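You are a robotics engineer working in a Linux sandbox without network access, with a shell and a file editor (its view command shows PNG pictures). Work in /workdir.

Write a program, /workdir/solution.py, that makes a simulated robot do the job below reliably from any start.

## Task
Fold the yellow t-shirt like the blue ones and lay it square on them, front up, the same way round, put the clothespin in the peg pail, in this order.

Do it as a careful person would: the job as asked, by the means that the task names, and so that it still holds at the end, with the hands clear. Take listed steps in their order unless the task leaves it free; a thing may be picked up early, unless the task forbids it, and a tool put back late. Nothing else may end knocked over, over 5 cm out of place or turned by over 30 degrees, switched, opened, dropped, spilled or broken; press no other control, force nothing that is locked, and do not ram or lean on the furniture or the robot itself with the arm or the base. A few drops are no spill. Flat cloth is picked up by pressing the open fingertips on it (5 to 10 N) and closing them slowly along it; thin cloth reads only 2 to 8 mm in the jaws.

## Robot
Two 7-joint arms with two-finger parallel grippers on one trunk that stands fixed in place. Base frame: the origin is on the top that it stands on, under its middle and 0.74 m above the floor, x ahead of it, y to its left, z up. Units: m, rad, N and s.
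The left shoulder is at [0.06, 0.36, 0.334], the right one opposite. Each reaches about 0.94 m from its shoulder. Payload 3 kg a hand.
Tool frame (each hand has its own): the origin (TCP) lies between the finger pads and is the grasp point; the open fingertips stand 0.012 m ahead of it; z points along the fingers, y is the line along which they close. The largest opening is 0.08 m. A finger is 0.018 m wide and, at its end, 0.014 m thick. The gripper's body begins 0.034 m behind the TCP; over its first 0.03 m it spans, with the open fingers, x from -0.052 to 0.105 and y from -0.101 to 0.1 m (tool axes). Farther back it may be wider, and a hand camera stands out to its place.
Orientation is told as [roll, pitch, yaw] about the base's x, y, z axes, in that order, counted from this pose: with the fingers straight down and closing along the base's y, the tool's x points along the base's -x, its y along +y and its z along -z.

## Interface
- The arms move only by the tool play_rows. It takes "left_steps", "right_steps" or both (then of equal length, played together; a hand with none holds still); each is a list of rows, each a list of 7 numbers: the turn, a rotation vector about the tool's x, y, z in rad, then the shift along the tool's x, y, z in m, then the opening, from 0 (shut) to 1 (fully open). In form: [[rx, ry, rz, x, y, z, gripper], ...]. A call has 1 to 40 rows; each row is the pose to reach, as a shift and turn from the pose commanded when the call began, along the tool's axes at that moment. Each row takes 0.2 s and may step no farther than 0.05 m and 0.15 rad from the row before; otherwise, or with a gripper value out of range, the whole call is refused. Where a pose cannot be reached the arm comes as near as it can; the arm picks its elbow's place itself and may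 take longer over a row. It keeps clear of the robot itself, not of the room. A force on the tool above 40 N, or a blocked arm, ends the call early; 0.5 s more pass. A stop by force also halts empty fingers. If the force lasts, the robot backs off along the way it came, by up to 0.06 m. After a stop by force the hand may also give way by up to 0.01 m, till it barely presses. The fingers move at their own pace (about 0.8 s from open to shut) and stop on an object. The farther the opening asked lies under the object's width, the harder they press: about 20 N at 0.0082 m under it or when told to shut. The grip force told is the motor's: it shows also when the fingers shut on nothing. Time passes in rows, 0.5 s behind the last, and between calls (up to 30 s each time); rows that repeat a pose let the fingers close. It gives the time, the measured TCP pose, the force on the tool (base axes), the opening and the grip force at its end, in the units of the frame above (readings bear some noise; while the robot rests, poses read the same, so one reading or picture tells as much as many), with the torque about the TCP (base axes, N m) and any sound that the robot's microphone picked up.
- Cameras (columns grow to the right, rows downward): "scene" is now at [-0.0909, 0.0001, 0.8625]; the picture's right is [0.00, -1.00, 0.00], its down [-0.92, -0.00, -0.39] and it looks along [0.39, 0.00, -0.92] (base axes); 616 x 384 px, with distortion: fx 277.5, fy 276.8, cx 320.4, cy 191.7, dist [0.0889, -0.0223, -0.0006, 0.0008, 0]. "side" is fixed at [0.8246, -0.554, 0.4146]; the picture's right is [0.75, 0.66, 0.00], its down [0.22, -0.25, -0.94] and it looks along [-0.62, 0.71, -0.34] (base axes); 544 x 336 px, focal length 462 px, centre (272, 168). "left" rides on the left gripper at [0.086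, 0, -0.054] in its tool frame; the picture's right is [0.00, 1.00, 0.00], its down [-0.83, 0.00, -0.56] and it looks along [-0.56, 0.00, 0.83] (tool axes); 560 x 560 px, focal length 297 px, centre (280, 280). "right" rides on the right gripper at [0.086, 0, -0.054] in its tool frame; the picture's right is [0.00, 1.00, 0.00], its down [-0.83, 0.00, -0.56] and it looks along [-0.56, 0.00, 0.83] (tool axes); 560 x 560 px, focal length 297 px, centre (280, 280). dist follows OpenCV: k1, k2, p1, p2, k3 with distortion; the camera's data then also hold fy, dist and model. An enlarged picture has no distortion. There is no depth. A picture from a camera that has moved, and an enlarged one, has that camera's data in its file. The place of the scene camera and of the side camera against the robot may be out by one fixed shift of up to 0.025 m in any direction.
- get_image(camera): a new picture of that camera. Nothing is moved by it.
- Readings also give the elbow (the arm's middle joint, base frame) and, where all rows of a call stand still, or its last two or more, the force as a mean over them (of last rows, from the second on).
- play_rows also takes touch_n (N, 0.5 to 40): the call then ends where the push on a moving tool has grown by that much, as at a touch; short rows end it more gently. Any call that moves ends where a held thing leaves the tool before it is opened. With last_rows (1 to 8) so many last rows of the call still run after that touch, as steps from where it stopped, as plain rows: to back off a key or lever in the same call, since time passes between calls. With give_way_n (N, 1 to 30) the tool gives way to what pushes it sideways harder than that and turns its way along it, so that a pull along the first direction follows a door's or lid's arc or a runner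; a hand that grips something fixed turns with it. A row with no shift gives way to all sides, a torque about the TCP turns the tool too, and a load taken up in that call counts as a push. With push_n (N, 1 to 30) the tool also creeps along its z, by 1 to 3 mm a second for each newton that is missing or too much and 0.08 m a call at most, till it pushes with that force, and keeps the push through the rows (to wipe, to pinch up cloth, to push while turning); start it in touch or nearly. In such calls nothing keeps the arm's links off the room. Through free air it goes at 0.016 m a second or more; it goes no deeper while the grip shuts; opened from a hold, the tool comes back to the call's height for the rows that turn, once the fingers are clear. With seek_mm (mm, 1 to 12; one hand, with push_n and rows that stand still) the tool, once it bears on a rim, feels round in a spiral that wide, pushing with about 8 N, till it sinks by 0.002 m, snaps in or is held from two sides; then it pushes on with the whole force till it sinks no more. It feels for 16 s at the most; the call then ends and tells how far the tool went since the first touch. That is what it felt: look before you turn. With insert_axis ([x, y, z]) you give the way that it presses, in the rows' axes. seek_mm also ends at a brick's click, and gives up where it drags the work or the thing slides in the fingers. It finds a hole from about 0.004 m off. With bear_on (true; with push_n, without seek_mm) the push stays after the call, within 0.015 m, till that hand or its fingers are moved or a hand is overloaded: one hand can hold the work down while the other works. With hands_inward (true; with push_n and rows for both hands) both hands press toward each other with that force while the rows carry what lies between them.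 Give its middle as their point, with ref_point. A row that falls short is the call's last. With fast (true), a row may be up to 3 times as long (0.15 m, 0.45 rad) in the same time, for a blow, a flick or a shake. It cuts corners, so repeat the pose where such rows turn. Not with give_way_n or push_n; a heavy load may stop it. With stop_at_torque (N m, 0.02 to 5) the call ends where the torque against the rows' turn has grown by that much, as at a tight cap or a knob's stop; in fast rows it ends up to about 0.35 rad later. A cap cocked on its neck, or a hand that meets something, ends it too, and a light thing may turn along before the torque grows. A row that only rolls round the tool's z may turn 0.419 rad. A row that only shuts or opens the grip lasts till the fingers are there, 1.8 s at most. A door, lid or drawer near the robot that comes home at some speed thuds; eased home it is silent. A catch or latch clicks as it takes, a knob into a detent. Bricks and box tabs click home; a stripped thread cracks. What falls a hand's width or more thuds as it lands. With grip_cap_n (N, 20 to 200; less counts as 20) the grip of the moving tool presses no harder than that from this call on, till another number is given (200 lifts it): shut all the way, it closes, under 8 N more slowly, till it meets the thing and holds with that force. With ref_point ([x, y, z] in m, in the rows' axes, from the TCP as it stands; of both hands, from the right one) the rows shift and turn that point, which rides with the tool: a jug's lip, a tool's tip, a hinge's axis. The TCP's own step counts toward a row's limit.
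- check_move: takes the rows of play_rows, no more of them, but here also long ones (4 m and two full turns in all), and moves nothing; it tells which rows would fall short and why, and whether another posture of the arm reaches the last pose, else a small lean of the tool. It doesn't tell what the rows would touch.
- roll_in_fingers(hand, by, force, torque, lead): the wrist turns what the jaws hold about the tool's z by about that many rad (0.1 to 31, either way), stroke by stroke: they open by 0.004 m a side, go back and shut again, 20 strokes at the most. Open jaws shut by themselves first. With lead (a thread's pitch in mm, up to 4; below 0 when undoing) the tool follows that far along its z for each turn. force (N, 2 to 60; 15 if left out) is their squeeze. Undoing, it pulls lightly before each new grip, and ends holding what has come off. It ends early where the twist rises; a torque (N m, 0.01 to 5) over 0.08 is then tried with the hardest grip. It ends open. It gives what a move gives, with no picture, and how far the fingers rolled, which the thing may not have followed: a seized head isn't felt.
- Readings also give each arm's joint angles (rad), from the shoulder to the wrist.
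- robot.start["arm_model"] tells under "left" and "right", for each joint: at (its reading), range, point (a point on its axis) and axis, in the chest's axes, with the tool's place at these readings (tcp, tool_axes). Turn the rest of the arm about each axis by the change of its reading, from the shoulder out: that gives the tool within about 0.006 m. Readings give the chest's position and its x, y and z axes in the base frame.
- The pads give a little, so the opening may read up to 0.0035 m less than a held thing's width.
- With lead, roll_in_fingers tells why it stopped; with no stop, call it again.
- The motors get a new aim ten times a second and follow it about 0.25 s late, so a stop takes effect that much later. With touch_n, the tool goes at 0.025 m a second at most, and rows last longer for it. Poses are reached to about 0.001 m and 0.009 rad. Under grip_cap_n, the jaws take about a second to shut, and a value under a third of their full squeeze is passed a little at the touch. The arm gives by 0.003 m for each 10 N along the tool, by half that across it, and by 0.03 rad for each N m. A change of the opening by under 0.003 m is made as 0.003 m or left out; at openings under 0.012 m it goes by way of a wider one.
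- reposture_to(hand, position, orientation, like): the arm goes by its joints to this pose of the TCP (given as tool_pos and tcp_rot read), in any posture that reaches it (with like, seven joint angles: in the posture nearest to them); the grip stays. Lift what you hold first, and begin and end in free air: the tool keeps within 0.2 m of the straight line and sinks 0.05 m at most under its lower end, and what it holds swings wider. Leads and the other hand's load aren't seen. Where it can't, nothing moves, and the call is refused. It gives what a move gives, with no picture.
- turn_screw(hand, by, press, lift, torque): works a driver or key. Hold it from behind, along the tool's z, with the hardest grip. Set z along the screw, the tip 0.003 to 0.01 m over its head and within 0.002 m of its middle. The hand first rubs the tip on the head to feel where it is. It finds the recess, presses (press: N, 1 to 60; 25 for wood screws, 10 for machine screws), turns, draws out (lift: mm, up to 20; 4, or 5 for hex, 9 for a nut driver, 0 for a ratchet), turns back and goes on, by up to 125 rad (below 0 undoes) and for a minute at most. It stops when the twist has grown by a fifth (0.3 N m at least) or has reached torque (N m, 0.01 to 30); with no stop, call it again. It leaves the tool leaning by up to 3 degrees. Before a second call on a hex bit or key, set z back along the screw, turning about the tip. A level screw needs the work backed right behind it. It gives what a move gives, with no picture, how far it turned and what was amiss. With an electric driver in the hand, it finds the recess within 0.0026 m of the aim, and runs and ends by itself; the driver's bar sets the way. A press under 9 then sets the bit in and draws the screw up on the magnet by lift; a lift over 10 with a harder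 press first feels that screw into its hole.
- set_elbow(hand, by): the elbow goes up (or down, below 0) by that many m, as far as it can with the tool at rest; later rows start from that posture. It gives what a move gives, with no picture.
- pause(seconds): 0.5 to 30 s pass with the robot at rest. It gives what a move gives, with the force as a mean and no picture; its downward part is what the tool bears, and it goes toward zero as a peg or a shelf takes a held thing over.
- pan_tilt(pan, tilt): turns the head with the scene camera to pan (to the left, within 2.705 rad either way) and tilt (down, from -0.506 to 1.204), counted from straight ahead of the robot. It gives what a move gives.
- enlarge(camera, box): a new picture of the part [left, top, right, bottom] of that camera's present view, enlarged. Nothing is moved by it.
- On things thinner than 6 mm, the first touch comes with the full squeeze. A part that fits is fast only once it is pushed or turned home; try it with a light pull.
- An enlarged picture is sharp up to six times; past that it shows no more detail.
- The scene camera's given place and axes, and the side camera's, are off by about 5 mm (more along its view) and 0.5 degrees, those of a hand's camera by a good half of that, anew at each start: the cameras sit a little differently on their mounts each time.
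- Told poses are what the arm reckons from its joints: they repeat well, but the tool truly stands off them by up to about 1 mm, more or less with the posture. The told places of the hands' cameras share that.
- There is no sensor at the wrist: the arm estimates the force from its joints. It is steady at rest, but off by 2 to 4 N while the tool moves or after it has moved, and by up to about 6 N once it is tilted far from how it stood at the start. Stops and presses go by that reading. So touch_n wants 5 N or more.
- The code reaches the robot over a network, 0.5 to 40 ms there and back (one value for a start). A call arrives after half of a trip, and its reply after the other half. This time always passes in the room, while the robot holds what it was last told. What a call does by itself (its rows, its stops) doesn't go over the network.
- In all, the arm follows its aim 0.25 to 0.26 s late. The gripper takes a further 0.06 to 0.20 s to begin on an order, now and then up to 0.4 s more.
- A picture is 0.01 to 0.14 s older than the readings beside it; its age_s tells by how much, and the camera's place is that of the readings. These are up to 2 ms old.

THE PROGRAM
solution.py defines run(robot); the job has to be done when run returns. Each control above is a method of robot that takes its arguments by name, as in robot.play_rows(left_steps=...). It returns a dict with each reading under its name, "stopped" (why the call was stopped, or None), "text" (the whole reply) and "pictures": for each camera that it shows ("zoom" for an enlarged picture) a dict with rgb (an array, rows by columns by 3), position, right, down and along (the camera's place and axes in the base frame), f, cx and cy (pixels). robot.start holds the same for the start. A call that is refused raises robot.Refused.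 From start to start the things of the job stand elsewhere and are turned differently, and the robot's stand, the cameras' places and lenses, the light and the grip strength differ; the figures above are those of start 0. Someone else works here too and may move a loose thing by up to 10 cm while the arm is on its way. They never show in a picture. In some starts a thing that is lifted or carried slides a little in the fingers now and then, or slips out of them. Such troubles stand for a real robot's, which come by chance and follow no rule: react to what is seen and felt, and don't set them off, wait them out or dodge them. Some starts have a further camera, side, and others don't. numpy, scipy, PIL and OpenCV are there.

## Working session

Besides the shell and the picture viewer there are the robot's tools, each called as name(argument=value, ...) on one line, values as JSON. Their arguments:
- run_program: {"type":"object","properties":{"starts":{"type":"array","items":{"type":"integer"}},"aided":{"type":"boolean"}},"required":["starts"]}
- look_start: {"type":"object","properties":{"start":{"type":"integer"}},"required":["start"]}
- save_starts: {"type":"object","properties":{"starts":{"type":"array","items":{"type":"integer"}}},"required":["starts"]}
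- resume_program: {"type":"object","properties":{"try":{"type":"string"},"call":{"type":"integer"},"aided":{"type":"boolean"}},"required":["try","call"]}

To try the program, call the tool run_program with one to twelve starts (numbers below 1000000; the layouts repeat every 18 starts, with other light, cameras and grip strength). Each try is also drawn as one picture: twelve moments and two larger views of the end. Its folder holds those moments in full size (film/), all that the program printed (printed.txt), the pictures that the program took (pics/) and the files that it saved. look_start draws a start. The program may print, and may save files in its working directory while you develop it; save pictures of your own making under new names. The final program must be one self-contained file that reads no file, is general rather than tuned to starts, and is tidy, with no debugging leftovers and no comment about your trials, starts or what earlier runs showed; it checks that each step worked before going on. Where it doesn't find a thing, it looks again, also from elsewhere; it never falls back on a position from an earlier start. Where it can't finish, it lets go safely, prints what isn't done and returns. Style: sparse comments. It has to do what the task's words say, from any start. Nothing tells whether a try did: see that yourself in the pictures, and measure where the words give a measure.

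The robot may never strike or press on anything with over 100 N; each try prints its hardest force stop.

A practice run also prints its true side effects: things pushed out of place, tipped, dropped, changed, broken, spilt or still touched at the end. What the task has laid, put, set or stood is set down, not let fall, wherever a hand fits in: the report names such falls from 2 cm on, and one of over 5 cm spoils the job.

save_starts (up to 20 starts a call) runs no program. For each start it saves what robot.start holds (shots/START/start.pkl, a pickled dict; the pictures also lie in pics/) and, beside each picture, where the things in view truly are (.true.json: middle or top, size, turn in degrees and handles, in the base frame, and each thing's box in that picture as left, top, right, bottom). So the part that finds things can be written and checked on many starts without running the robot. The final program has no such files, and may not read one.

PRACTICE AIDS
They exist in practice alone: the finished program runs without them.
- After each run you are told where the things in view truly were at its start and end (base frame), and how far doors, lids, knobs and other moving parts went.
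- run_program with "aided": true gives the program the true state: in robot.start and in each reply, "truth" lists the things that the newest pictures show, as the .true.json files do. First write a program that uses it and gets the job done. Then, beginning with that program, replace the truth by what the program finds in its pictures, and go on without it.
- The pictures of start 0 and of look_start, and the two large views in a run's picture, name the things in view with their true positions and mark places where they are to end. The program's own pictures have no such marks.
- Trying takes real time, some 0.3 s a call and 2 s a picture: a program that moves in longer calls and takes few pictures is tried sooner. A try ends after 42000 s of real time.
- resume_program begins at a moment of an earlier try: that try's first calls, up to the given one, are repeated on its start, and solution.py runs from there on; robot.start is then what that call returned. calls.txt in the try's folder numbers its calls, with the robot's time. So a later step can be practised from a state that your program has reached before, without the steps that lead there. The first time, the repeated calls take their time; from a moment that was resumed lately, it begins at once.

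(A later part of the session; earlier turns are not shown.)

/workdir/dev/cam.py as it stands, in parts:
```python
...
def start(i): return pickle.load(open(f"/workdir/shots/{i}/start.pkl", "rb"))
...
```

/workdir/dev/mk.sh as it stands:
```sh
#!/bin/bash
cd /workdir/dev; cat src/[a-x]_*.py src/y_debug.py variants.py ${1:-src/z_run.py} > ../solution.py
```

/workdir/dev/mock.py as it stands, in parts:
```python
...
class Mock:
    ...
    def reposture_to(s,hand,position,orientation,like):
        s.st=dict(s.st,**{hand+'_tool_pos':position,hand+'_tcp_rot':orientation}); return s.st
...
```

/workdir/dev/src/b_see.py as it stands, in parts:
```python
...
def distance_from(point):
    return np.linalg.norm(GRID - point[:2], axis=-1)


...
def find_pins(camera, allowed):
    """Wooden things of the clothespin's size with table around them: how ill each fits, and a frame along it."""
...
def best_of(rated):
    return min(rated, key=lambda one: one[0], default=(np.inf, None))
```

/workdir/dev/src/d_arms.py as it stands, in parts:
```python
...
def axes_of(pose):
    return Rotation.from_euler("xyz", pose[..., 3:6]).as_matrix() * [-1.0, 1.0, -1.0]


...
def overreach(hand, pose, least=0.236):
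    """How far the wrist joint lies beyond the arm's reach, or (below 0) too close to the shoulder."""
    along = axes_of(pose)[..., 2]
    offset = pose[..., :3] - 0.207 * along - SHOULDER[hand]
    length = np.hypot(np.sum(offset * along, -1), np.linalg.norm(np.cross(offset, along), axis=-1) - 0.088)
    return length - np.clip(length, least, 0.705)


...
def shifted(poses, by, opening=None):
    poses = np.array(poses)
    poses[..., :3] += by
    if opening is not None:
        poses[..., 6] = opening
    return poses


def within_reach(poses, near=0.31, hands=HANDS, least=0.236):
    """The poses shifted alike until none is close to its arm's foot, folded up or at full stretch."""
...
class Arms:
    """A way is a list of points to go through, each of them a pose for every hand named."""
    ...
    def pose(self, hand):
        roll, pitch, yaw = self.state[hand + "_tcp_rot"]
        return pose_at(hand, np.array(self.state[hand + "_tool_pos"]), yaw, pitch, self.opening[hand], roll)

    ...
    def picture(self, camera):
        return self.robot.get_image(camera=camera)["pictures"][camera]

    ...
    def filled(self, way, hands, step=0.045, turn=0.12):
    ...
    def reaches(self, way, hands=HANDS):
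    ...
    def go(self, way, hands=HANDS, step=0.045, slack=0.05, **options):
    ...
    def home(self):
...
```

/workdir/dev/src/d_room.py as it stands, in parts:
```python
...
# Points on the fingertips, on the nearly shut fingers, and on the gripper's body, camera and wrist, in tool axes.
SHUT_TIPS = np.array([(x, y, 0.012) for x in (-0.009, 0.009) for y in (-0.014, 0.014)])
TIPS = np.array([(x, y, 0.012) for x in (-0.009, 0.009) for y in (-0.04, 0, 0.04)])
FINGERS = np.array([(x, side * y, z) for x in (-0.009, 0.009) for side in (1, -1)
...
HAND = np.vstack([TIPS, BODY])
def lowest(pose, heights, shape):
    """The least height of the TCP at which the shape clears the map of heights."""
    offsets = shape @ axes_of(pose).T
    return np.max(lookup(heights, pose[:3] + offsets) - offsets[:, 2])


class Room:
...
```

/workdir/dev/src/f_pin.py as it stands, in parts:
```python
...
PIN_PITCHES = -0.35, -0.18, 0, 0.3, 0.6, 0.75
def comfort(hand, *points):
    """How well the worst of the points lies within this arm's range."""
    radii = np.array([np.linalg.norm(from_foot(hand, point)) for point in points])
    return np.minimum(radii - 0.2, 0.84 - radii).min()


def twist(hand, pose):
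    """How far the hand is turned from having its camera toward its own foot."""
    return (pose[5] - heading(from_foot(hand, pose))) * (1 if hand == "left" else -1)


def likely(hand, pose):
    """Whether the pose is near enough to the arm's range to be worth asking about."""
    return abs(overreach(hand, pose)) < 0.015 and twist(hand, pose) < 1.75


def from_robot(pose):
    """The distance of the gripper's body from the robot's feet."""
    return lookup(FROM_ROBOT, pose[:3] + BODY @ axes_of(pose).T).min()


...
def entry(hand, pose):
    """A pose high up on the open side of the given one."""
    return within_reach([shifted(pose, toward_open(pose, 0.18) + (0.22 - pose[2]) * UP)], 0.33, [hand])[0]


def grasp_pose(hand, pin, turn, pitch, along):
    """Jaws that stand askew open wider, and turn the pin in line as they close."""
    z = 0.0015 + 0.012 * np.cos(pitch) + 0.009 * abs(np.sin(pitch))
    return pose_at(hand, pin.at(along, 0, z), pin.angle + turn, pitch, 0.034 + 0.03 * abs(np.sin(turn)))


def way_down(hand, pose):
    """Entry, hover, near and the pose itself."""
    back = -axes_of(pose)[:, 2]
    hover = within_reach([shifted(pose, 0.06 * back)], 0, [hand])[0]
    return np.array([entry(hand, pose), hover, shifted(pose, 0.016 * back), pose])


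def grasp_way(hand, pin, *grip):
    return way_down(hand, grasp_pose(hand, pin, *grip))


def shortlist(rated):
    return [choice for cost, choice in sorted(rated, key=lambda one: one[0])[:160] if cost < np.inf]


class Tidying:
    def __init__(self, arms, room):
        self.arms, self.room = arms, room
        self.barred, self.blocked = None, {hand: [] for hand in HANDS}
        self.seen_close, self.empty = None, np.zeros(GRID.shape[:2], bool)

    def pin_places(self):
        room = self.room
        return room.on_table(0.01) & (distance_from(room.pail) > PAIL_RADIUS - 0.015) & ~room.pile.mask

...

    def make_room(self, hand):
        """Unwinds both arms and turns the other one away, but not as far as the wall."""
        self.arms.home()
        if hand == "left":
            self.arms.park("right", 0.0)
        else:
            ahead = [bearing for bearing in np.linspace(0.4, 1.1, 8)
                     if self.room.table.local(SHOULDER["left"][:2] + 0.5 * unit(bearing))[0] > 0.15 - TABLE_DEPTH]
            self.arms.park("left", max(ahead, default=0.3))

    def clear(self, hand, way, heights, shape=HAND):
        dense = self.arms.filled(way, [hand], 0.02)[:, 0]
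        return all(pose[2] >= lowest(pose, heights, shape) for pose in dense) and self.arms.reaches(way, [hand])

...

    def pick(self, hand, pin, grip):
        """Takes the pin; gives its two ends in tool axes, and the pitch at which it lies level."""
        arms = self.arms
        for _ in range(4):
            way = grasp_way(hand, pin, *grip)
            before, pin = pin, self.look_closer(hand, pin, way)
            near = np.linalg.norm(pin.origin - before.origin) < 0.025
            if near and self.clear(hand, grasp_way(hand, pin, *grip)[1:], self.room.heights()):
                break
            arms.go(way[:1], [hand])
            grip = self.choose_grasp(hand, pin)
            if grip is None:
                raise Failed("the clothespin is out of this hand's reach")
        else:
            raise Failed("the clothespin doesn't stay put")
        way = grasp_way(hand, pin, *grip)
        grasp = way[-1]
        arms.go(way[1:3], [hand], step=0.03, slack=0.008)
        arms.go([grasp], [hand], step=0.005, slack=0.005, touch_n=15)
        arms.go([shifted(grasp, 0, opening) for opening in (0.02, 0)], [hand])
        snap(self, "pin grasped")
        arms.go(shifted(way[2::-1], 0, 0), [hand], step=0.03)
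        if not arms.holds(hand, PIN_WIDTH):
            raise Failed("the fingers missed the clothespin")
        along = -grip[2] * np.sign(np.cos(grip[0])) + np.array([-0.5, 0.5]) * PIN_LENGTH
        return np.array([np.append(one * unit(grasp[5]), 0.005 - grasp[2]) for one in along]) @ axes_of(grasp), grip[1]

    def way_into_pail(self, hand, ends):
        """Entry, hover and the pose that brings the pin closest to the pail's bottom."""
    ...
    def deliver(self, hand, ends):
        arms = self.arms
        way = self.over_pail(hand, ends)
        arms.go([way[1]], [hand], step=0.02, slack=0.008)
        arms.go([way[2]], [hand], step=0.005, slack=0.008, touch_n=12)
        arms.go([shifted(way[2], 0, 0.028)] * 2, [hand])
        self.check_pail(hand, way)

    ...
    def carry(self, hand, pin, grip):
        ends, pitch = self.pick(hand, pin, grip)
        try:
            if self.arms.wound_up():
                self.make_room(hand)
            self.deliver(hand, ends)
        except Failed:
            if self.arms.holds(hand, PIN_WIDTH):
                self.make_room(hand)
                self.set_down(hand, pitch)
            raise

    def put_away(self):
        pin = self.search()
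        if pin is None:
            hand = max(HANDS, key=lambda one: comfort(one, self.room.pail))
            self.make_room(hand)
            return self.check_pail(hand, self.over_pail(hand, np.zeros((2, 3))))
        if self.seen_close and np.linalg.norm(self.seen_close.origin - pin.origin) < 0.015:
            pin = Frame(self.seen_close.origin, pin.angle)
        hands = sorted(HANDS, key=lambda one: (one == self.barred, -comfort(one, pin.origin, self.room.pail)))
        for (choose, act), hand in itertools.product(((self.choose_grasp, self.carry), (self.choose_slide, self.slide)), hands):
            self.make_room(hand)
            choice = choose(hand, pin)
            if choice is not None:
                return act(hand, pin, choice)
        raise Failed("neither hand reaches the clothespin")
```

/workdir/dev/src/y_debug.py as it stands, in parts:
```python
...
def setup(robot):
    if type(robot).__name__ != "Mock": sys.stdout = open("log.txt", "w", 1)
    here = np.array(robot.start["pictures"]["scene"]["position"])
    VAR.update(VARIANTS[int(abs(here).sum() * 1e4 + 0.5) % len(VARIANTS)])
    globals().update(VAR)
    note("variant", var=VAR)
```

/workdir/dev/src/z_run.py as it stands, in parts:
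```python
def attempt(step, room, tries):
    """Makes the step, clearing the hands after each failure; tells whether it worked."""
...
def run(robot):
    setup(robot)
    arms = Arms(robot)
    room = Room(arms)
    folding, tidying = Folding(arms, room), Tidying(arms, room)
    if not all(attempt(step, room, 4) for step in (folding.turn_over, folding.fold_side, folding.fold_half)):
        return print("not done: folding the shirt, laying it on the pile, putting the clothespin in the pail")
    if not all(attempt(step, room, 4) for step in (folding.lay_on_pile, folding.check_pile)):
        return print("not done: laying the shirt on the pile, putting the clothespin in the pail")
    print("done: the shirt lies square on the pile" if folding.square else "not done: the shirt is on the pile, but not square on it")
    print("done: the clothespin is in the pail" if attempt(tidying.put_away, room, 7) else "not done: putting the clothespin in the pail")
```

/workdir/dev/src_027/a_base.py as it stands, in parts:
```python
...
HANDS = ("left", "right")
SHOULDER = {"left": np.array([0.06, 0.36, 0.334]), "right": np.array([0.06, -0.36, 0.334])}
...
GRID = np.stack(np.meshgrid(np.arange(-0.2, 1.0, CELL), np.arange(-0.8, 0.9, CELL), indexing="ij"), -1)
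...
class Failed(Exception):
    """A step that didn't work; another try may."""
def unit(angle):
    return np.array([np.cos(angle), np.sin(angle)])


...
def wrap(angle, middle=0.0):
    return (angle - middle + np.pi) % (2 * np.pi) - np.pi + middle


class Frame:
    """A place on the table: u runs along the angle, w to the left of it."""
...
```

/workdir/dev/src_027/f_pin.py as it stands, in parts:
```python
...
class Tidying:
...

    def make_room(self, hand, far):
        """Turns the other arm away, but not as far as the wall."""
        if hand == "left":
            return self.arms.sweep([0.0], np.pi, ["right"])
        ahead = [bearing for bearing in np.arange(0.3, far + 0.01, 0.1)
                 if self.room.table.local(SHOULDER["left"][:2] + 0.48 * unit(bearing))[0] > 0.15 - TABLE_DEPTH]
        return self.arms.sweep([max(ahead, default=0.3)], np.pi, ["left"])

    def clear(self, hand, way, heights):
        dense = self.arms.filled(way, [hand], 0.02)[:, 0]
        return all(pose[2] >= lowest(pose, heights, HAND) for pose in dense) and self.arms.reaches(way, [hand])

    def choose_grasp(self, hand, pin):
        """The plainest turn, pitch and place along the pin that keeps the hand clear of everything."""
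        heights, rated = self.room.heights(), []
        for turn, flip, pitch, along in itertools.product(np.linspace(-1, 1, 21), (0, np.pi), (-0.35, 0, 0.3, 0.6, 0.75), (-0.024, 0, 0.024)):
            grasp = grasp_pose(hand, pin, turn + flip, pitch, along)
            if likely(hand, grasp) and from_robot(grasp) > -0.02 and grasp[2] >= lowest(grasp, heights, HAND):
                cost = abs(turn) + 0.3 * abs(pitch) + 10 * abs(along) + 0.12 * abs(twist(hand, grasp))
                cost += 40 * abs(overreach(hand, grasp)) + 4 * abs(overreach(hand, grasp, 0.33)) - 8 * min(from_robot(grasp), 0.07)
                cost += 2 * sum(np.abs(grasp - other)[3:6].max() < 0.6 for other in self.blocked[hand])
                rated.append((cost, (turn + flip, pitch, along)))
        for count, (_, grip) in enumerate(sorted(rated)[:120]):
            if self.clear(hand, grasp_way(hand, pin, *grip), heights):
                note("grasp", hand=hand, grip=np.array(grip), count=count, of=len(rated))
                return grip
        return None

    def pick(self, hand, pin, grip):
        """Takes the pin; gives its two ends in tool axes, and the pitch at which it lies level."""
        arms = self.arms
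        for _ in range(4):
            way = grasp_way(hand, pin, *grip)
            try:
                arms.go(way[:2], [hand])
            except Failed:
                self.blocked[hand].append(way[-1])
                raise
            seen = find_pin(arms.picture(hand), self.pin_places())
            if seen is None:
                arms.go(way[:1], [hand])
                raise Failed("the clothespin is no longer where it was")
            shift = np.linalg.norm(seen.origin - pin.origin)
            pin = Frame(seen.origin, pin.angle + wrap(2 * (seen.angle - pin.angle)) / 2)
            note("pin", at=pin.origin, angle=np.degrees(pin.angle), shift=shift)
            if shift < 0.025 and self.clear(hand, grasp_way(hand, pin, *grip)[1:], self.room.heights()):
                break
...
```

run_program(starts=[36,41,53,46,52,51], aided=true)

```text
start 36: the program ran to its end; ended at 97 s after 111 calls; force stops 0; side effects: none; picture: runs/032_start36/film.png
truly, at the start (base frame, m): small yellow t-shirt middle [0.354, -0.155, 0.002], its own corners (two of the hem, then the upper outer ends) [[0.605, -0.291, 0.002], [0.563, 0.039, 0.002], [0.208, 0.081, 0.003], [0.272, -0.419, 0.003]], the middle of its top edge [0.153, -0.18, 0.002], 100% lying open; clothespin middle [0.006, 0.215, 0.005], turned -131.0 degrees; peg pail middle [0.199, 0.224, 0.043], turned 154.0 degrees; small folded blue t-shirt middle [0.488, 0.245, 0.031], turned 86.0 degrees; small folded blue t-shirt middle [0.478, 0.246, 0.01], turned 83.0 degrees
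truly, at the end (base frame, m): small yellow t-shirt middle [0.354, -0.155, 0.002], its own corners (two of the hem, then the upper outer ends) [[0.605, -0.291, 0.002], [0.563, 0.039, 0.002], [0.208, 0.081, 0.003], [0.272, -0.419, 0.003]], the middle of its top edge [0.153, -0.18, 0.002], 100% lying open; clothespin middle [0.189, 0.224, 0.01], turned -70.0 degrees; peg pail middle [0.2, 0.223, 0.043], turned 155.0 degrees; small folded blue t-shirt middle [0.488, 0.245, 0.031], turned 86.0 degrees; small folded blue t-shirt middle [0.478, 0.246, 0.01], turned 83.0 degrees; jar of pickles middle [0.31, 0.885, 0.055], turned 90.0 degrees; jar of peppers middle [0.31, 0.975, 0.055], turned 90.0 degrees; jar of beets middle [0.31, 1.065, 0.055], turned 90.0 degrees

start 41: the program ran to its end; ended at 90 s after 66 calls; force stops 0; side effects: none; picture: runs/032_start41/film.png
truly, at the start (base frame, m): small yellow t-shirt middle [0.36, -0.145, 0.002], its own corners (two of the hem, then the upper outer ends) [[0.613, -0.277, 0.002], [0.566, 0.053, 0.002], [0.211, 0.089, 0.003], [0.282, -0.411, 0.003]], the middle of its top edge [0.159, -0.173, 0.002], 100% lying open; clothespin middle [0.077, 0.225, 0.005], turned 90.0 degrees; peg pail middle [0.209, 0.248, 0.043], turned -83.0 degrees; small folded blue t-shirt middle [0.496, 0.315, 0.031], turned 76.0 degrees; small folded blue t-shirt middle [0.487, 0.315, 0.01], turned 74.0 degrees
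truly, at the end (base frame, m): small yellow t-shirt middle [0.36, -0.145, 0.002], its own corners (two of the hem, then the upper outer ends) [[0.613, -0.277, 0.002], [0.566, 0.053, 0.002], [0.211, 0.089, 0.003], [0.282, -0.411, 0.003]], the middle of its top edge [0.159, -0.173, 0.002], 100% lying open; clothespin middle [0.214, 0.247, 0.009], turned 118.0 degrees; peg pail middle [0.209, 0.248, 0.043], turned -83.0 degrees; small folded blue t-shirt middle [0.496, 0.315, 0.031], turned 76.0 degrees; jar of pickles middle [0.31, 0.885, 0.055], turned 90.0 degrees; small folded blue t-shirt middle [0.487, 0.315, 0.01], turned 74.0 degrees; jar of peppers middle [0.31, 0.975, 0.055], turned 90.0 degrees; jar of beets middle [0.31, 1.065, 0.055], turned 90.0 degrees

start 53: the program ran to its end; ended at 274 s after 296 calls; force stops 1, the hardest at 40 N; side effects: none; picture: runs/032_start53/film.png
truly, at the start (base frame, m): small yellow t-shirt middle [0.356, -0.142, 0.002], its own corners (two of the hem, then the upper outer ends) [[0.591, -0.303, 0.002], [0.583, 0.03, 0.002], [0.235, 0.107, 0.003], [0.247, -0.397, 0.002]], the middle of its top edge [0.153, -0.147, 0.002], 100% lying open; clothespin middle [0.01, 0.203, 0.005], turned -32.0 degrees; peg pail middle [0.247, 0.377, 0.043], turned 103.0 degrees; small folded blue t-shirt middle [0.491, 0.221, 0.031], turned 100.0 degrees; small folded blue t-shirt middle [0.48, 0.209, 0.01], turned 97.0 degrees
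truly, at the end (base frame, m): small yellow t-shirt middle [0.356, -0.142, 0.002], its own corners (two of the hem, then the upper outer ends) [[0.591, -0.303, 0.002], [0.583, 0.03, 0.002], [0.235, 0.107, 0.003], [0.247, -0.397, 0.002]], the middle of its top edge [0.153, -0.147, 0.002], 100% lying open; clothespin middle [0.371, -0.141, 0.009], turned -145.0 degrees; peg pail middle [0.247, 0.377, 0.043], turned 103.0 degrees; small folded blue t-shirt middle [0.491, 0.221, 0.031], turned 100.0 degrees; small folded blue t-shirt middle [0.48, 0.209, 0.01], turned 97.0 degrees

start 46: the program ran to its end; ended at 90 s after 63 calls; force stops 1, the hardest at 40 N; side effects: none; picture: runs/032_start46/film.png
truly, at the start (base frame, m): small yellow t-shirt middle [0.339, 0.105, 0.002], its own corners (two of the hem, then the upper outer ends) [[0.385, -0.177, 0.002], [0.621, 0.058, 0.002], [0.437, 0.364, 0.003], [0.08, 0.008, 0.003]], the middle of its top edge [0.196, 0.248, 0.002], 100% lying open; clothespin middle [0.298, 0.483, 0.005], turned -27.0 degrees; peg pail middle [0.406, 0.596, 0.043], turned 78.0 degrees; small folded blue t-shirt middle [0.604, 0.413, 0.031], turned 30.0 degrees; small folded blue t-shirt middle [0.598, 0.42, 0.01], turned 28.0 degrees
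truly, at the end (base frame, m): small yellow t-shirt middle [0.339, 0.105, 0.002], its own corners (two of the hem, then the upper outer ends) [[0.385, -0.177, 0.002], [0.621, 0.058, 0.002], [0.437, 0.364, 0.003], [0.08, 0.008, 0.003]], the middle of its top edge [0.196, 0.248, 0.002], 100% lying open; clothespin middle [0.399, 0.591, 0.009], turned 30.0 degrees; peg pail middle [0.406, 0.596, 0.043], turned 78.0 degrees; small folded blue t-shirt middle [0.604, 0.413, 0.031], turned 30.0 degrees; small folded blue t-shirt middle [0.598, 0.42, 0.01], turned 28.0 degrees

start 52: the program ran to its end; ended at 103 s after 68 calls; force stops 1, the hardest at 40 N; side effects: none; picture: runs/032_start52/film.png
truly, at the start (base frame, m): small yellow t-shirt middle [0.318, 0.074, 0.002], its own corners (two of the hem, then the upper outer ends) [[0.374, -0.206, 0.002], [0.601, 0.037, 0.002], [0.406, 0.336, 0.003], [0.062, -0.033, 0.003]], the middle of its top edge [0.17, 0.212, 0.002], 100% lying open; clothespin middle [0.202, 0.533, 0.005], turned -102.0 degrees; peg pail middle [0.479, 0.499, 0.043], turned 33.0 degrees; small folded blue t-shirt middle [0.707, 0.327, 0.031], turned 53.0 degrees; small folded blue t-shirt middle [0.692, 0.328, 0.01], turned 51.0 degrees
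truly, at the end (base frame, m): small yellow t-shirt middle [0.318, 0.074, 0.002], its own corners (two of the hem, then the upper outer ends) [[0.374, -0.206, 0.002], [0.601, 0.037, 0.002], [0.406, 0.336, 0.003], [0.062, -0.033, 0.003]], the middle of its top edge [0.17, 0.212, 0.002], 100% lying open; clothespin middle [0.479, 0.503, 0.01], turned -157.0 degrees; peg pail middle [0.479, 0.499, 0.043], turned 33.0 degrees; small folded blue t-shirt middle [0.707, 0.327, 0.031], turned 53.0 degrees; small folded blue t-shirt middle [0.692, 0.328, 0.01], turned 51.0 degrees

start 51: the program ran to its end; ended at 97 s after 70 calls; force stops 0; side effects: none; picture: runs/032_start51/film.png
truly, at the start (base frame, m): small yellow t-shirt middle [0.326, 0.093, 0.002], its own corners (two of the hem, then the upper outer ends) [[0.36, -0.19, 0.002], [0.605, 0.035, 0.002], [0.435, 0.348, 0.003], [0.063, 0.007, 0.003]], the middle of its top edge [0.189, 0.242, 0.002], 100% lying open; clothespin middle [0.335, 0.506, 0.005], turned 33.0 degrees; peg pail middle [0.478, 0.485, 0.043], turned 132.0 degrees; small folded blue t-shirt middle [0.67, 0.3, 0.031], turned 40.0 degrees; small folded blue t-shirt middle [0.664, 0.308, 0.01], turned 38.0 degrees
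truly, at the end (base frame, m): small yellow t-shirt middle [0.326, 0.093, 0.002], its own corners (two of the hem, then the upper outer ends) [[0.36, -0.19, 0.002], [0.605, 0.035, 0.002], [0.435, 0.348, 0.003], [0.063, 0.007, 0.003]], the middle of its top edge [0.189, 0.242, 0.002], 100% lying open; clothespin middle [0.471, 0.492, 0.01], turned 36.0 degrees; peg pail middle [0.478, 0.485, 0.043], turned 132.0 degrees; small folded blue t-shirt middle [0.67, 0.3, 0.031], turned 40.0 degrees; small folded blue t-shirt middle [0.664, 0.308, 0.01], turned 38.0 degrees
```

```bash
cd /workdir; for s in 36 41 46 52 51 53; do echo "== $s"; grep -vE "^## (check|pin\?|pail|pile|room|variant)|^-- |^    [lr] |^t=.*stop=None" runs/032_start$s/log.txt | cut -c1-210; done
```

```text
== 36
## search doubt=1.277 at=[0.004, 0.217]
## slide hand=right pose=[-0.003, 0.223, 0.024, 0.44, 0.0, 1.047, 0.0] pull=[0.027, -0.065, 0.0] count=20 of=86
## pin at=[0.005, 0.217] angle=50.194 shift=0.001
    TEXT time: 43.7 | left_tool_pos: [0.2864, 0.8067, 0.3298] | left_tcp_rot: [0.002, -0.004, 1.096] | left_contact_force: [-0.3, 0.8, 1.1] | left_wrist_torque: [-0.09, -0.16, -0.09] | left_opening: 0.0361 | le
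put away: a hand didn't get where it should
## search doubt=1.385 at=[0.004, 0.217]
## grasp hand=right grip=[0.6, -0.35, 0.0] count=38 of=103
## pin at=[0.003, 0.216] angle=50.194 shift=0.002
## release fall=0.046 pose=[0.211, 0.226, 0.056, 0.0, 0.0, 2.094, 0.0]
RES True
== 41
## search doubt=1.227 at=[0.072, 0.228]
put away: neither hand reaches the clothespin
## search doubt=1.433 at=[0.073, 0.228]
## grasp hand=right grip=[-0.4, -0.18, -0.024] count=0 of=30
## pin at=[0.077, 0.224] angle=90.000 shift=0.006
## release fall=0.042 pose=[0.216, 0.239, 0.056, 0.0, 0.0, 2.094, 0.0]
RES True
== 46
## search doubt=0.630 at=[0.297, 0.483]
## slide hand=left pose=[0.292, 0.482, 0.021, 0.0, 0.3, 0.524, 0.0] pull=[-0.0, -0.07, 0.0] count=5 of=66
## pin at=[0.301, 0.485] angle=153.435 shift=0.005
t=41.6 wall=117 rows=16 stop=stopped in row 4 (left hand): the force on the tool passed its limit at 40 N (the readings are from after the stop); the commanded pose is now the measured one
    TEXT time: 41.6 | left_tool_pos: [0.2972, 0.4854, 0.0244] | left_tcp_rot: [-0.002, 0.296, 0.524] | left_contact_force: [1.5, -1.5, 1.4] | left_wrist_torque: [0.14, 0.25, -0.28] | left_opening: 0.0 | left_gr
put away: a move was stopped: stopped in row 4 (left hand): the force on the tool passed its limit at 40 N (the readings are from after the stop); the commanded pose is now the measured one
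## search doubt=0.575 at=[0.297, 0.482]
## grasp hand=left grip=[3.942, 0.3, 0.0] count=3 of=49
## pin at=[0.302, 0.484] angle=153.435 shift=0.001
## release fall=0.046 pose=[0.4, 0.597, 0.056, 0.0, 0.0, 0.524, 0.0]
RES True
== 52
## search doubt=1.237 at=[0.208, 0.527]
## slide hand=left pose=[0.207, 0.529, 0.022, 0.0, 0.75, 0.785, 0.0] pull=[0.065, -0.027, 0.0] count=0 of=99
## pin at=[0.197, 0.532] angle=78.690 shift=0.012
t=44.5 wall=122 rows=16 stop=stopped in row 7 (left hand): the force on the tool passed its limit at 40 N (the readings are from after the stop); the commanded pose is now the measured one
    TEXT time: 44.5 | left_tool_pos: [0.2176, 0.5258, 0.0247] | left_tcp_rot: [0.007, 0.747, 0.791] | left_contact_force: [0.6, 1.8, 2.7] | left_wrist_torque: [-0.21, -0.28, 0.05] | left_opening: 0.0022 | left_
put away: a move was stopped: stopped in row 7 (left hand): the force on the tool passed its limit at 40 N (the readings are from after the stop); the commanded pose is now the measured one
t=45.6 wall=131 rows=1 stop=stopped in row 1 (left hand): the force on the tool changed by as much as was asked; the commanded pose now lies on the row's line, as far along as the tool got
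    TEXT time: 45.6 | left_tool_pos: [0.2178, 0.5258, 0.0246] | left_tcp_rot: [0.007, 0.747, 0.791] | left_contact_force: [0.6, 1.4, 3.6] | left_wrist_torque: [-0.17, -0.31, 0.1] | left_opening: 0.0 | left_gras
## search doubt=1.091 at=[0.227, 0.516]
## grasp hand=left grip=[-0.1, 0.75, 0.0] count=1 of=141
## pin at=[0.217, 0.521] angle=77.005 shift=0.011
## grasp hand=left grip=[-0.2, 0.75, 0.0] count=3 of=121
## pin at=[0.216, 0.522] angle=76.608 shift=0.001
## release fall=0.048 pose=[0.475, 0.491, 0.056, 0.0, 0.0, 0.524, 0.0]
RES True
== 51
## search doubt=1.051 at=[0.337, 0.503]
## slide hand=left pose=[0.336, 0.496, 0.026, -0.44, 0.3, -0.0, 0.0] pull=[-0.07, 0.0, 0.0] count=3 of=150
## pin at=[0.336, 0.51] angle=32.471 shift=0.006
put away: the clothespin has to be slid into the open first
## search doubt=0.868 at=[0.316, 0.503]
## grasp hand=left grip=[0.0, 0.3, 0.0] count=0 of=160
## pin at=[0.317, 0.508] angle=32.471 shift=0.005
## grasp hand=left grip=[-0.1, 0.3, 0.0] count=1 of=160
## pin at=[0.318, 0.508] angle=32.471 shift=0.001
## release fall=0.046 pose=[0.476, 0.485, 0.056, 0.0, 0.0, 0.524, 0.0]
RES True
== 53
## search doubt=1.333 at=[0.004, 0.205]
## slide hand=right pose=[0.002, 0.207, 0.019, 0.0, 0.0, 1.571, 0.0] pull=[0.049, -0.049, 0.0] count=0 of=143
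## pin at=[0.006, 0.201] angle=147.529 shift=0.005
t=42.9 wall=122 rows=16 stop=stopped in row 12 (right hand): the force on the tool passed its limit at 40 N (the readings are from after the stop); the commanded pose is now the measured one
    TEXT time: 42.9 | left_tool_pos: [0.2863, 0.8053, 0.3297] | left_tcp_rot: [0.0, 0.002, 1.102] | left_contact_force: [0.0, 0.5, -0.2] | left_wrist_torque: [-0.22, 0.19, 0.09] | left_opening: 0.0362 | left_gr
put away: a move was stopped: stopped in row 12 (right hand): the force on the tool passed its limit at 40 N (the readings are from after the stop); the commanded pose is now the measured one
## search doubt=1.017 at=[0.048, 0.173]
## grasp hand=right grip=[0.0, -0.35, 0.0] count=4 of=160
## pin at=[0.046, 0.17] angle=147.265 shift=0.004
put away: this hand doesn't reach the pail
## search doubt=inf at=None
## search doubt=inf at=None
## search doubt=inf at=None
## search doubt=inf at=None
## search doubt=inf at=None
## search doubt=inf at=None
put away: this hand doesn't reach the pail
## search doubt=inf at=None
## search doubt=inf at=None
## search doubt=inf at=None
## search doubt=inf at=None
## search doubt=inf at=None
## search doubt=inf at=None
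put away: this hand doesn't reach the pail
## search doubt=inf at=None
## search doubt=inf at=None
## search doubt=inf at=None
## search doubt=inf at=None
## search doubt=inf at=None
## search doubt=inf at=None
put away: this hand doesn't reach the pail
RES False
```

```bash
cd /workdir; awk '/## pin at=\[0.046/{f=1} f{print} /this hand doesn/{if(f)exit}' runs/032_start53/log.txt | grep -v "^## pin?" | cut -c1-230 | awk '/## check/{n++; if(n>14 && n%4)next} {print}' | head -60; grep -h "## pail" runs/032_start53/log.txt | head -5; grep -B12 -A3 "## release" runs/026_start53/log.txt | cut -c1-200 | tail -20
```

```text
## pin at=[0.046, 0.17] angle=147.265 shift=0.004
## check text=every row is in reach
t=80.8 wall=240 rows=3 stop=None
    r [0.052, 0.167, 0.03, 0.0, -0.348, 2.574]  err 0.001/0.00 F [-0.0, -1.0, -1.0] op 0.034 q [1.21, 0.55, 0.38, 2.32, 0.69, 0.17, -1.73] e [0.11, -0.14, 0.56]
t=82.2 wall=242 rows=4 stop=None
    r [0.046, 0.17, 0.016, 0.0, -0.347, 2.566]  err 0.000/0.00 F [-0.0, 1.0, 2.0] op 0.034 q [1.22, 0.59, 0.38, 2.3, 0.69, 0.14, -1.72] e [0.11, -0.12, 0.55]
t=83.5 wall=246 rows=2 stop=None
    r [0.046, 0.17, 0.016, 0.002, -0.357, 2.572]  err 0.000/0.01 F [0.0, -1.0, -1.0] op 0.0113 q [1.2, 0.6, 0.4, 2.3, 0.7, 0.14, -1.74] e [0.12, -0.12, 0.55]
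-- snap 3 pin grasped
t=86.3 wall=257 rows=11 stop=None
    r [0.216, 0.112, 0.22, 0.002, -0.349, 2.571]  err 0.001/0.00 F [-1.0, 1.0, -1.0] op 0.0113 q [0.97, 0.0, 0.2, 2.4, 0.52, 0.75, -1.78] e [0.09, -0.28, 0.65]
## check text=right hand would fall short: row 8, 9, 10, 11, 12 (row 8: the arm would meet the other arm; short by 0.02 m and 0.0 rad; no clear posture reaches the last pose from here;
## check text=right hand would fall short: row 19, 20, 21, 22, 23 (row 19: the arm would meet the other arm; short by 0.03 m and 0.0 rad; no clear posture reaches the last pose from he
## check text=right hand would fall short: row 11, 12, 13, 14, 15 (row 11: the arm would meet the other arm; short by 0.02 m and 0.0 rad; no clear posture reaches the last pose from he
## check text=right hand would fall short: row 15, 16, 17, 18, 19 (row 15: the arm would meet the other arm; short by 0.031 m and 0.0 rad; no clear posture reaches the last pose from h
## check text=right hand would fall short: row 15, 16, 17, 18, 19 (row 15: the arm would meet the other arm; short by 0.01 m and 0.0 rad; no clear posture reaches the last pose from he
## check text=right hand would fall short: row 10, 11, 12, 13, 14 (row 10: the arm would meet the other arm; short by 0.029 m and 0.0 rad; no clear posture reaches the last pose from h
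## check text=right hand would fall short: row 23, 24, 25, 26, 27 (row 23: the arm would meet the other arm; short by 0.03 m and 0.0 rad; no clear posture reaches the last pose from he
## check text=right hand would fall short: row 8, 9, 10, 11, 12 (row 8: the arm would meet the other arm; short by 0.009 m and 0.0 rad; no clear posture reaches the last pose from here
## check text=right hand would fall short: row 19, 20, 21, 22, 23 (row 19: the arm would meet the other arm; short by 0.02 m and 0.0 rad; no clear posture reaches the last pose from he
## check text=right hand would fall short: row 11, 12, 13, 14, 15 (row 11: the arm would meet the other arm; short by 0.009 m and 0.0 rad; no clear posture reaches the last pose from h
## check text=right hand would fall short: row 28, 29, 30, 31, 32 (row 28: the arm would meet the other arm; short by 0.029 m and 0.0 rad; no clear posture reaches the last pose from h
## check text=right hand would fall short: row 15, 16, 17, 18, 19 (row 15: the arm would meet the other arm; short by 0.019 m and 0.0 rad; no clear posture reaches the last pose from h
## check text=right hand would fall short: row 10, 11, 12, 13, 14 (row 10: the arm would meet the other arm; short by 0.01 m and 0.0 rad; no clear posture reaches the last pose from he
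## check text=right hand would fall short: row 25, 26, 27, 28 (row 25: the arm would meet the other arm; short by 0.041 m and 0.0 rad; no clear posture reaches the last pose from here;
## check text=right hand would fall short: row 17, 18, 19, 20 (row 17: the arm would meet the other arm; short by 0.041 m and 0.0 rad; no clear posture reaches the last pose from here;
## check text=right hand would fall short: row 18, 19 (row 18: the arm would meet the other arm; short by 0.01 m and 0.0 rad; another posture of the arm reaches the last pose)
## check text=right hand would fall short: row 12, 13, 14, 15, 16 (row 12: the arm would meet the other arm; short by 0.01 m and 0.0 rad; no clear posture reaches the last pose from he
## check text=right hand would fall short: row 14, 15, 16, 17 (row 14: the arm would meet the other arm; short by 0.031 m and 0.0 rad; no clear posture reaches the last pose from here;
## check text=right hand would fall short: row 24, 25, 26, 27, 28, 29 (row 24: the arm would meet the other arm; short by 0.031 m and 0.0 rad; no clear posture reaches the last pose fr
## check text=right hand would fall short: row 10, 11, 12, 13 (row 10: the arm would meet the other arm; short by 0.031 m and 0.0 rad; no clear posture reaches the last pose from here;
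## check text=right hand would fall short: row 22, 23, 24, 25, 26 (row 22: the arm would meet the other arm; short by 0.021 m and 0.0 rad; no clear posture reaches the last pose from h
## check text=right hand would fall short: row 14, 15, 16, 17 (row 14: the arm would meet the other arm; short by 0.021 m and 0.0 rad; no clear posture reaches the last pose from here;
## check text=right hand would fall short: row 21, 22, 23, 24, 25 (row 21: the arm would meet the other arm; short by 0.02 m and 0.0 rad; no clear posture reaches the last pose from he
## check text=right hand would fall short: row 18, 19, 20, 21, 22 (row 18: the arm would meet the other arm; short by 0.021 m and 0.0 rad; no clear posture reaches the last pose from h
## check text=right hand would fall short: row 21, 22, 23, 24 (row 21: the arm would meet the other arm; short by 0.03 m and 0.0 rad; no clear posture reaches the last pose from here; 
## check text=right hand would fall short: row 31, 32, 33, 34 (row 31: the arm would meet the other arm; short by 0.02 m and 0.0 rad; no clear posture reaches the last pose from here; 
## check text=right hand would fall short: row 8, 9, 10, 11, 12 (row 8: the arm would meet the other arm; short by 0.04 m and 0.0 rad; no clear posture reaches the last pose from here;
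## check text=right hand would fall short: row 31, 32, 33, 34 (row 31: the arm would meet the other arm; short by 0.036 m and 0.0 rad; no clear posture reaches the last pose from here;
## check text=right hand would fall short: row 32, 33, 34 (row 32: the arm would meet the other arm; short by 0.025 m and 0.0 rad; no clear posture reaches the last pose from here; it 
t=90.8 wall=350 rows=0 stop=None
    l [0.561, 0.36, 0.33, -0.002, 0.004, 0.002]  F [-1.0, -0.0, 0.0] op 0.0362 q [-0.01, -0.13, 0.01, 2.23, 0.0, 1.05, 0.0] e [0.1, 0.36, 0.66]
    r [0.216, 0.112, 0.22, 0.002, -0.349, 2.571]  F [-0.0, 0.0, -2.0] op 0.0113 q [0.97, 0.0, 0.2, 2.4, 0.52, 0.74, -1.78] e [0.09, -0.28, 0.65]
t=93.9 wall=362 rows=0 stop=None
    l [0.561, 0.359, 0.33, 0.0, 0.004, 0.002]  F [-0.0, 0.0, 1.0] op 0.0362 q [-0.01, -0.13, 0.01, 2.23, 0.0, 1.05, 0.0] e [0.1, 0.36, 0.66]
    r [0.538, -0.212, 0.33, 0.004, -0.002, 0.299]  F [-1.0, 1.0, -1.0] op 0.0113 q [0.38, -0.14, -0.08, 2.23, -0.01, 1.04, 0.01] e [0.1, -0.35, 0.66]
t=96.4 wall=371 rows=0 stop=None
    l [0.286, 0.806, 0.33, -0.003, -0.003, 1.101]  F [0.0, -1.0, 1.0] op 0.0362 q [-1.01, -0.14, -0.09, 2.24, -0.01, 1.04, 0.01] e [0.07, 0.4, 0.66]
    r [0.538, -0.212, 0.33, 0.004, -0.002, 0.3]  F [-1.0, 0.0, -0.0] op 0.0113 q [0.38, -0.14, -0.08, 2.23, -0.01, 1.04, 0.01] e [0.1, -0.35, 0.66]
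t=100.8 wall=389 rows=19 stop=None
    r [0.362, -0.15, 0.033, -0.005, -0.349, 0.611]  err 0.003/0.00 F [-0.0, -1.0, -0.0] op 0.0113 q [0.89, 0.44, -0.32, 2.9, -0.25, -0.54, 0.24] e [0.21, -0.22, 0.59]
t=102.1 wall=407 rows=4 stop=None
    r [0.369, -0.144, 0.018, 0.004, -0.351, 0.607]  err 0.001/0.00 F [-3.0, 1.0, 3.0] op 0.0113 q [0.86, 0.51, -0.3, 2.85, -0.26, -0.57, 0.26] e [0.22, -0.21, 0.57]
t=103.4 wall=427 rows=4 stop=None
    r [0.362, -0.149, 0.074, -0.004, -0.347, 0.611]  err 0.001/0.00 F [0.0, 0.0, -0.0] op 0.0302 q [0.92, 0.23, -0.36, 2.96, -0.22, -0.39, 0.2] e [0.17, -0.26, 0.62]
put away: this hand doesn't reach the pail
## pail at=[0.246, 0.384] score=0.307
## pail at=[0.244, 0.382] score=0.825
## pail at=[0.244, 0.382] score=0.740
## pail at=[0.244, 0.384] score=0.779
## pail at=[0.246, 0.384] score=1.078
    r [0.036, 0.18, 0.031, 0.002, -0.349, 2.372]  err 0.001/0.01 F [-0.0, -1.0, 1.0] op 0.0396 q [1.33, 0.56, 0.32, 2.29, 0.83, 0.1, -1.6] e [0.09, -0.13, 0.56]
t=202.9 wall=4483 rows=4 stop=None
    r [0.032, 0.185, 0.016, 0.0, -0.349, 2.382]  err 0.001/0.00 F [-1.0, -0.0, 0.0] op 0.0396 q [1.33, 0.61, 0.33, 2.26, 0.82, 0.08, -1.61] e [0.09, -0.11, 0.55]
t=204.1 wall=4488 rows=2 stop=None
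    r [0.032, 0.184, 0.016, 0.0, -0.349, 2.38]  err 0.000/0.00 F [-1.0, 0.0, 1.0] op 0.0112 q [1.33, 0.61, 0.34, 2.26, 0.82, 0.08, -1.61] e [0.09, -0.12, 0.55]
-- snap 19 pin grasped
t=206.9 wall=4505 rows=11 stop=None
    r [0.202, 0.123, 0.219, -0.002, -0.351, 2.381]  err 0.002/0.00 F [-0.0, 1.0, 0.0] op 0.0112 q [1.09, -0.01, 0.14, 2.44, 0.56, 0.64, -1.59] e [0.09, -0.28, 0.65]
t=209.6 wall=4517 rows=11 stop=None
    l [0.482, 0.591, 0.379, -0.002, 0.0, -2.637]  err 0.001/0.00 F [-2.0, -0.0, -1.0] op 0.0362 q [0.06, -0.27, -0.52, 2.2, -0.14, 1.18, -3.02] e [0.05, 0.4, 0.66]
## check text=right hand would fall short: row 10 (row 10: the arm would meet the other arm; short by 0.01 m and 0.0 rad; another posture of the arm reaches the last pose)
## check text=every row is in reach
## release fall=0.038 pose=[0.257, 0.382, 0.056, 0.0, 0.0, 3.142, 0.0]
t=215.3 wall=4543 rows=16 stop=None
    r [0.258, 0.382, 0.134, 0.0, 0.0, 3.136]  err 0.001/0.01 F [-1.0, 0.0, 1.0] op 0.0112 q [0.89, 1.08, 0.72, 1.1, -0.68, 1.18, -1.56] e [0.21, -0.09, 0.43]
## pail at=[0.25, 0.374] score=2.550
```

```bash
cd /workdir/dev; python - <<'E'
def sub(path, *pairs):
    s=open(path).read()
    for a,b in pairs:
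        assert s.count(a)==1,(path,a,s.count(a))
        s=s.replace(a,b)
    open(path,'w').write(s)
s=open('src/f_pin.py').read()
a=s.index('    def clear(self, hand, way, heights, shape=HAND):'); b=s.index('    def pick(self, hand, pin, grip):')
s=s[:a]+'''    def clear(self, hand, way, heights):
        dense = self.arms.filled(way, [hand], 0.02)[:, 0]
        return all(pose[2] >= lowest(pose, heights, HAND) for pose in dense) and self.arms.reaches(way, [hand])

    def choose_grasp(self, hand, pin):
        """The plainest turn, pitch and place along the pin that keeps the hand clear of everything."""
        heights, rated = self.room.heights(), []
        for turn, flip, pitch, along in itertools.product(np.linspace(-1, 1, 21), (0, np.pi), PIN_PITCHES, (-0.024, 0, 0.024)):
            grasp = grasp_pose(hand, pin, turn + flip, pitch, along)
            if likely(hand, grasp) and from_robot(grasp) > -0.02 and grasp[2] >= lowest(grasp, heights, HAND):
                cost = abs(turn) + 0.3 * abs(pitch) + 10 * abs(along) + 0.12 * abs(twist(hand, grasp))
                cost += 40 * abs(overreach(hand, grasp)) + 4 * abs(overreach(hand, grasp, 0.33)) - 8 * min(from_robot(grasp), 0.07)
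                cost += 2 * sum(np.abs(grasp - other)[3:6].max() < 0.6 for other in self.blocked[hand])
                rated.append((cost, (turn + flip, pitch, along)))
        for count, grip in enumerate(shortlist(rated)):
            if self.clear(hand, grasp_way(hand, pin, *grip), heights):
                note("grasp", hand=hand, grip=np.array(grip), count=count, of=len(rated))
                return grip
        return None

    def look_closer(self, hand, pin, way):
        """Goes to the way's hovering pose and gives the pin as seen from there."""
        arms = self.arms
        try:
            arms.go(way[:2], [hand])
        except Failed:
            self.blocked[hand].append(way[-1])
            raise
        _, seen = best_of((misfit + 10 * np.linalg.norm(frame.origin - pin.origin), frame)
                          for misfit, frame in find_pins(arms.picture(hand), self.pin_places()))
        if seen is None:
            self.empty |= distance_from(pin.origin) < 0.03
            arms.go(way[:1], [hand])
            raise Failed("the clothespin is no longer where it was")
        note("pin", at=seen.origin, angle=np.degrees(seen.angle), shift=np.linalg.norm(seen.origin - pin.origin))
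        return Frame(seen.origin, pin.angle + wrap(2 * (seen.angle - pin.angle)) / 2)

'''+s[b:]
open('src/f_pin.py','w').write(s)
sub('src/f_pin.py',
('''def way_down(hand, pose):
    """Entry, hover, near and the pose itself."""
    back = -axes_of(pose)[:, 2]
    hover = within_reach([shifted(pose, 0.06 * back)], 0, [hand])[0]
    return np.array([entry(hand, pose), hover, shifted(pose, 0.016 * back), pose])


def grasp_way(hand, pin, *grip):
    return way_down(hand, grasp_pose(hand, pin, *grip))
''','''def grasp_way(hand, pin, *grip):
    """Entry, hover, near and grasp."""
    grasp = grasp_pose(hand, pin, *grip)
    back = -axes_of(grasp)[:, 2]
    hover = within_reach([shifted(grasp, 0.06 * back)], 0, [hand])[0]
    return np.array([entry(hand, grasp), hover, shifted(grasp, 0.016 * back), grasp])
'''),
('''[:160] if cost < np.inf]''','''[:160]]'''),
('''        self.barred, self.blocked = None, {hand: [] for hand in HANDS}
        self.seen_close, self.empty = None, np.zeros(GRID.shape[:2], bool)
''','''        self.barred, self.blocked, self.empty = None, {hand: [] for hand in HANDS}, np.zeros(GRID.shape[:2], bool)
'''),
('''        if self.seen_close and np.linalg.norm(self.seen_close.origin - pin.origin) < 0.015:
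            pin = Frame(self.seen_close.origin, pin.angle)
        hands = sorted(HANDS, key=lambda one: (one == self.barred, -comfort(one, pin.origin, self.room.pail)))
        for (choose, act), hand in itertools.product(((self.choose_grasp, self.carry), (self.choose_slide, self.slide)), hands):
            self.make_room(hand)
            choice = choose(hand, pin)
            if choice is not None:
                return act(hand, pin, choice)
''','''        hands = sorted(HANDS, key=lambda one: (one == self.barred, -comfort(one, pin.origin, self.room.pail)))
        for far, hand in itertools.product((1.1, 0.3), hands):
            self.arms.home()
            self.make_room(hand, far)
            grip = self.choose_grasp(hand, pin)
            if grip is not None:
                return self.carry(hand, pin, grip)
'''),
('''    def make_room(self, hand):
        """Unwinds both arms and turns the other one away, but not as far as the wall."""
        self.arms.home()
''','''    def make_room(self, hand, far):
        """Turns the other arm away, but not as far as the wall."""
'''),
('''np.linspace(0.4, 1.1, 8)''','''np.linspace(0.3, far, 9)'''),
('''                self.make_room(hand)
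            self.deliver(hand, ends)''','''                self.arms.home()
            self.make_room(hand, 0.3)
            self.deliver(hand, ends)'''),
('''                self.make_room(hand)
                self.set_down''','''                self.arms.home()
                self.make_room(hand, 0.5)
                self.set_down'''),
('''            self.make_room(hand)
            return self.check_pail''','''            self.arms.home()
            self.make_room(hand, 0.3)
            return self.check_pail'''),
)
sub('src/d_room.py',('''SHUT_TIPS = np.array([(x, y, 0.012) for x in (-0.009, 0.009) for y in (-0.014, 0.014)])
''',''))
sub('src/z_run.py',('attempt(tidying.put_away, room, 7)','attempt(tidying.put_away, room, 6)'))
E
cat > probe_pail.py <<'E'

def run(robot):
    setup(robot)
    arms = Arms(robot); room = Room(arms); job = Tidying(arms, room)
    T = {t["name"]: t for t in (robot.start["truth"]["things"] if isinstance(robot.start["truth"], dict) else robot.start["truth"])}
    room.pail = np.array(T["peg pail"]["centre"][:2]); room.table = Frame((0.675, 0), 0)
    global note, shortlist
    note = lambda *a, **k: None
    real = shortlist; ways = []
    shortlist = lambda rated: ways.extend(real(rated)) or []
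    with suppress(Failed): job.way_into_pail("right", np.array([[-0.036, 0, 0.009], [0.036, 0, 0.009]]))
    arms.home()
    for b, q1 in ((0, 0), (0.3, -0.3), (0.6, -0.6), (0.5, 0.0), (0.5, 0.4)):
        arms.state = robot.reposture_to(hand="left", position=[*(SHOULDER["left"][:2] + 0.5 * unit(b)), 0.33], orientation=[0, 0, b], like=[q1, -0.2, -b - q1, 2.3, 0, 1.05, 0])
        print("RES", b, q1, "".join("+" if arms.reaches(w, ["right"]) else "." for w in ways[:50]), np.round(arms.state["left_joint angles"], 2).tolist(), arms.state["left_elbow"])
E
./mk.sh probe_pail.py
```

```text
(no output)
```

run_program(starts=[53,39,36], aided=true)

```text
start 53: the program ran to its end; ended at 18 s after 257 calls; force stops 0; side effects: none; picture: runs/033_start53/film.png
truly, at the start (base frame, m): small yellow t-shirt middle [0.356, -0.142, 0.002], its own corners (two of the hem, then the upper outer ends) [[0.591, -0.303, 0.002], [0.583, 0.03, 0.002], [0.235, 0.107, 0.003], [0.247, -0.397, 0.002]], the middle of its top edge [0.153, -0.147, 0.002], 100% lying open; clothespin middle [0.01, 0.203, 0.005], turned -32.0 degrees; peg pail middle [0.247, 0.377, 0.043], turned 103.0 degrees; small folded blue t-shirt middle [0.491, 0.221, 0.031], turned 100.0 degrees; small folded blue t-shirt middle [0.48, 0.209, 0.01], turned 97.0 degrees
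truly, at the end (base frame, m): small yellow t-shirt middle [0.356, -0.142, 0.002], its own corners (two of the hem, then the upper outer ends) [[0.591, -0.303, 0.002], [0.583, 0.03, 0.002], [0.235, 0.107, 0.003], [0.247, -0.397, 0.002]], the middle of its top edge [0.153, -0.147, 0.002], 100% lying open; clothespin middle [0.01, 0.203, 0.005], turned -32.0 degrees; peg pail middle [0.247, 0.377, 0.043], turned 103.0 degrees; jar of pickles middle [0.31, 0.885, 0.055], turned 90.0 degrees

start 39: the program ran to its end; ended at 12 s after 257 calls; force stops 0; side effects: none; picture: runs/033_start39/film.png
truly, at the start (base frame, m): small yellow t-shirt middle [0.374, -0.154, 0.002], its own corners (two of the hem, then the upper outer ends) [[0.576, -0.356, 0.002], [0.629, -0.027, 0.002], [0.301, 0.113, 0.003], [0.22, -0.385, 0.003]], the middle of its top edge [0.174, -0.122, 0.002], 100% lying open; clothespin middle [0.002, 0.194, 0.005], turned 46.0 degrees; peg pail middle [0.248, 0.343, 0.043], turned 65.0 degrees; small folded blue t-shirt middle [0.515, 0.28, 0.031], turned 81.0 degrees; small folded blue t-shirt middle [0.505, 0.284, 0.01], turned 79.0 degrees
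truly, at the end (base frame, m): small yellow t-shirt middle [0.374, -0.154, 0.002], its own corners (two of the hem, then the upper outer ends) [[0.576, -0.356, 0.002], [0.629, -0.027, 0.002], [0.301, 0.113, 0.003], [0.22, -0.385, 0.003]], the middle of its top edge [0.174, -0.122, 0.002], 100% lying open; clothespin middle [0.002, 0.194, 0.005], turned 46.0 degrees; peg pail middle [0.248, 0.343, 0.043], turned 65.0 degrees; small folded blue t-shirt middle [0.515, 0.28, 0.031], turned 81.0 degrees; jar of pickles middle [0.31, 0.885, 0.055], turned 90.0 degrees

start 36: the program ran to its end; ended at 17 s after 257 calls; force stops 0; side effects: none; picture: runs/033_start36/film.png
truly, at the start (base frame, m): small yellow t-shirt middle [0.354, -0.155, 0.002], its own corners (two of the hem, then the upper outer ends) [[0.605, -0.291, 0.002], [0.563, 0.039, 0.002], [0.208, 0.081, 0.003], [0.272, -0.419, 0.003]], the middle of its top edge [0.153, -0.18, 0.002], 100% lying open; clothespin middle [0.006, 0.215, 0.005], turned -131.0 degrees; peg pail middle [0.199, 0.224, 0.043], turned 154.0 degrees; small folded blue t-shirt middle [0.488, 0.245, 0.031], turned 86.0 degrees; small folded blue t-shirt middle [0.478, 0.246, 0.01], turned 83.0 degrees
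truly, at the end (base frame, m): small yellow t-shirt middle [0.354, -0.155, 0.002], its own corners (two of the hem, then the upper outer ends) [[0.605, -0.291, 0.002], [0.563, 0.039, 0.002], [0.208, 0.081, 0.003], [0.272, -0.419, 0.003]], the middle of its top edge [0.153, -0.18, 0.002], 100% lying open; clothespin middle [0.006, 0.215, 0.005], turned -131.0 degrees; peg pail middle [0.199, 0.224, 0.043], turned 154.0 degrees; jar of pickles middle [0.31, 0.885, 0.055], turned 90.0 degrees
```

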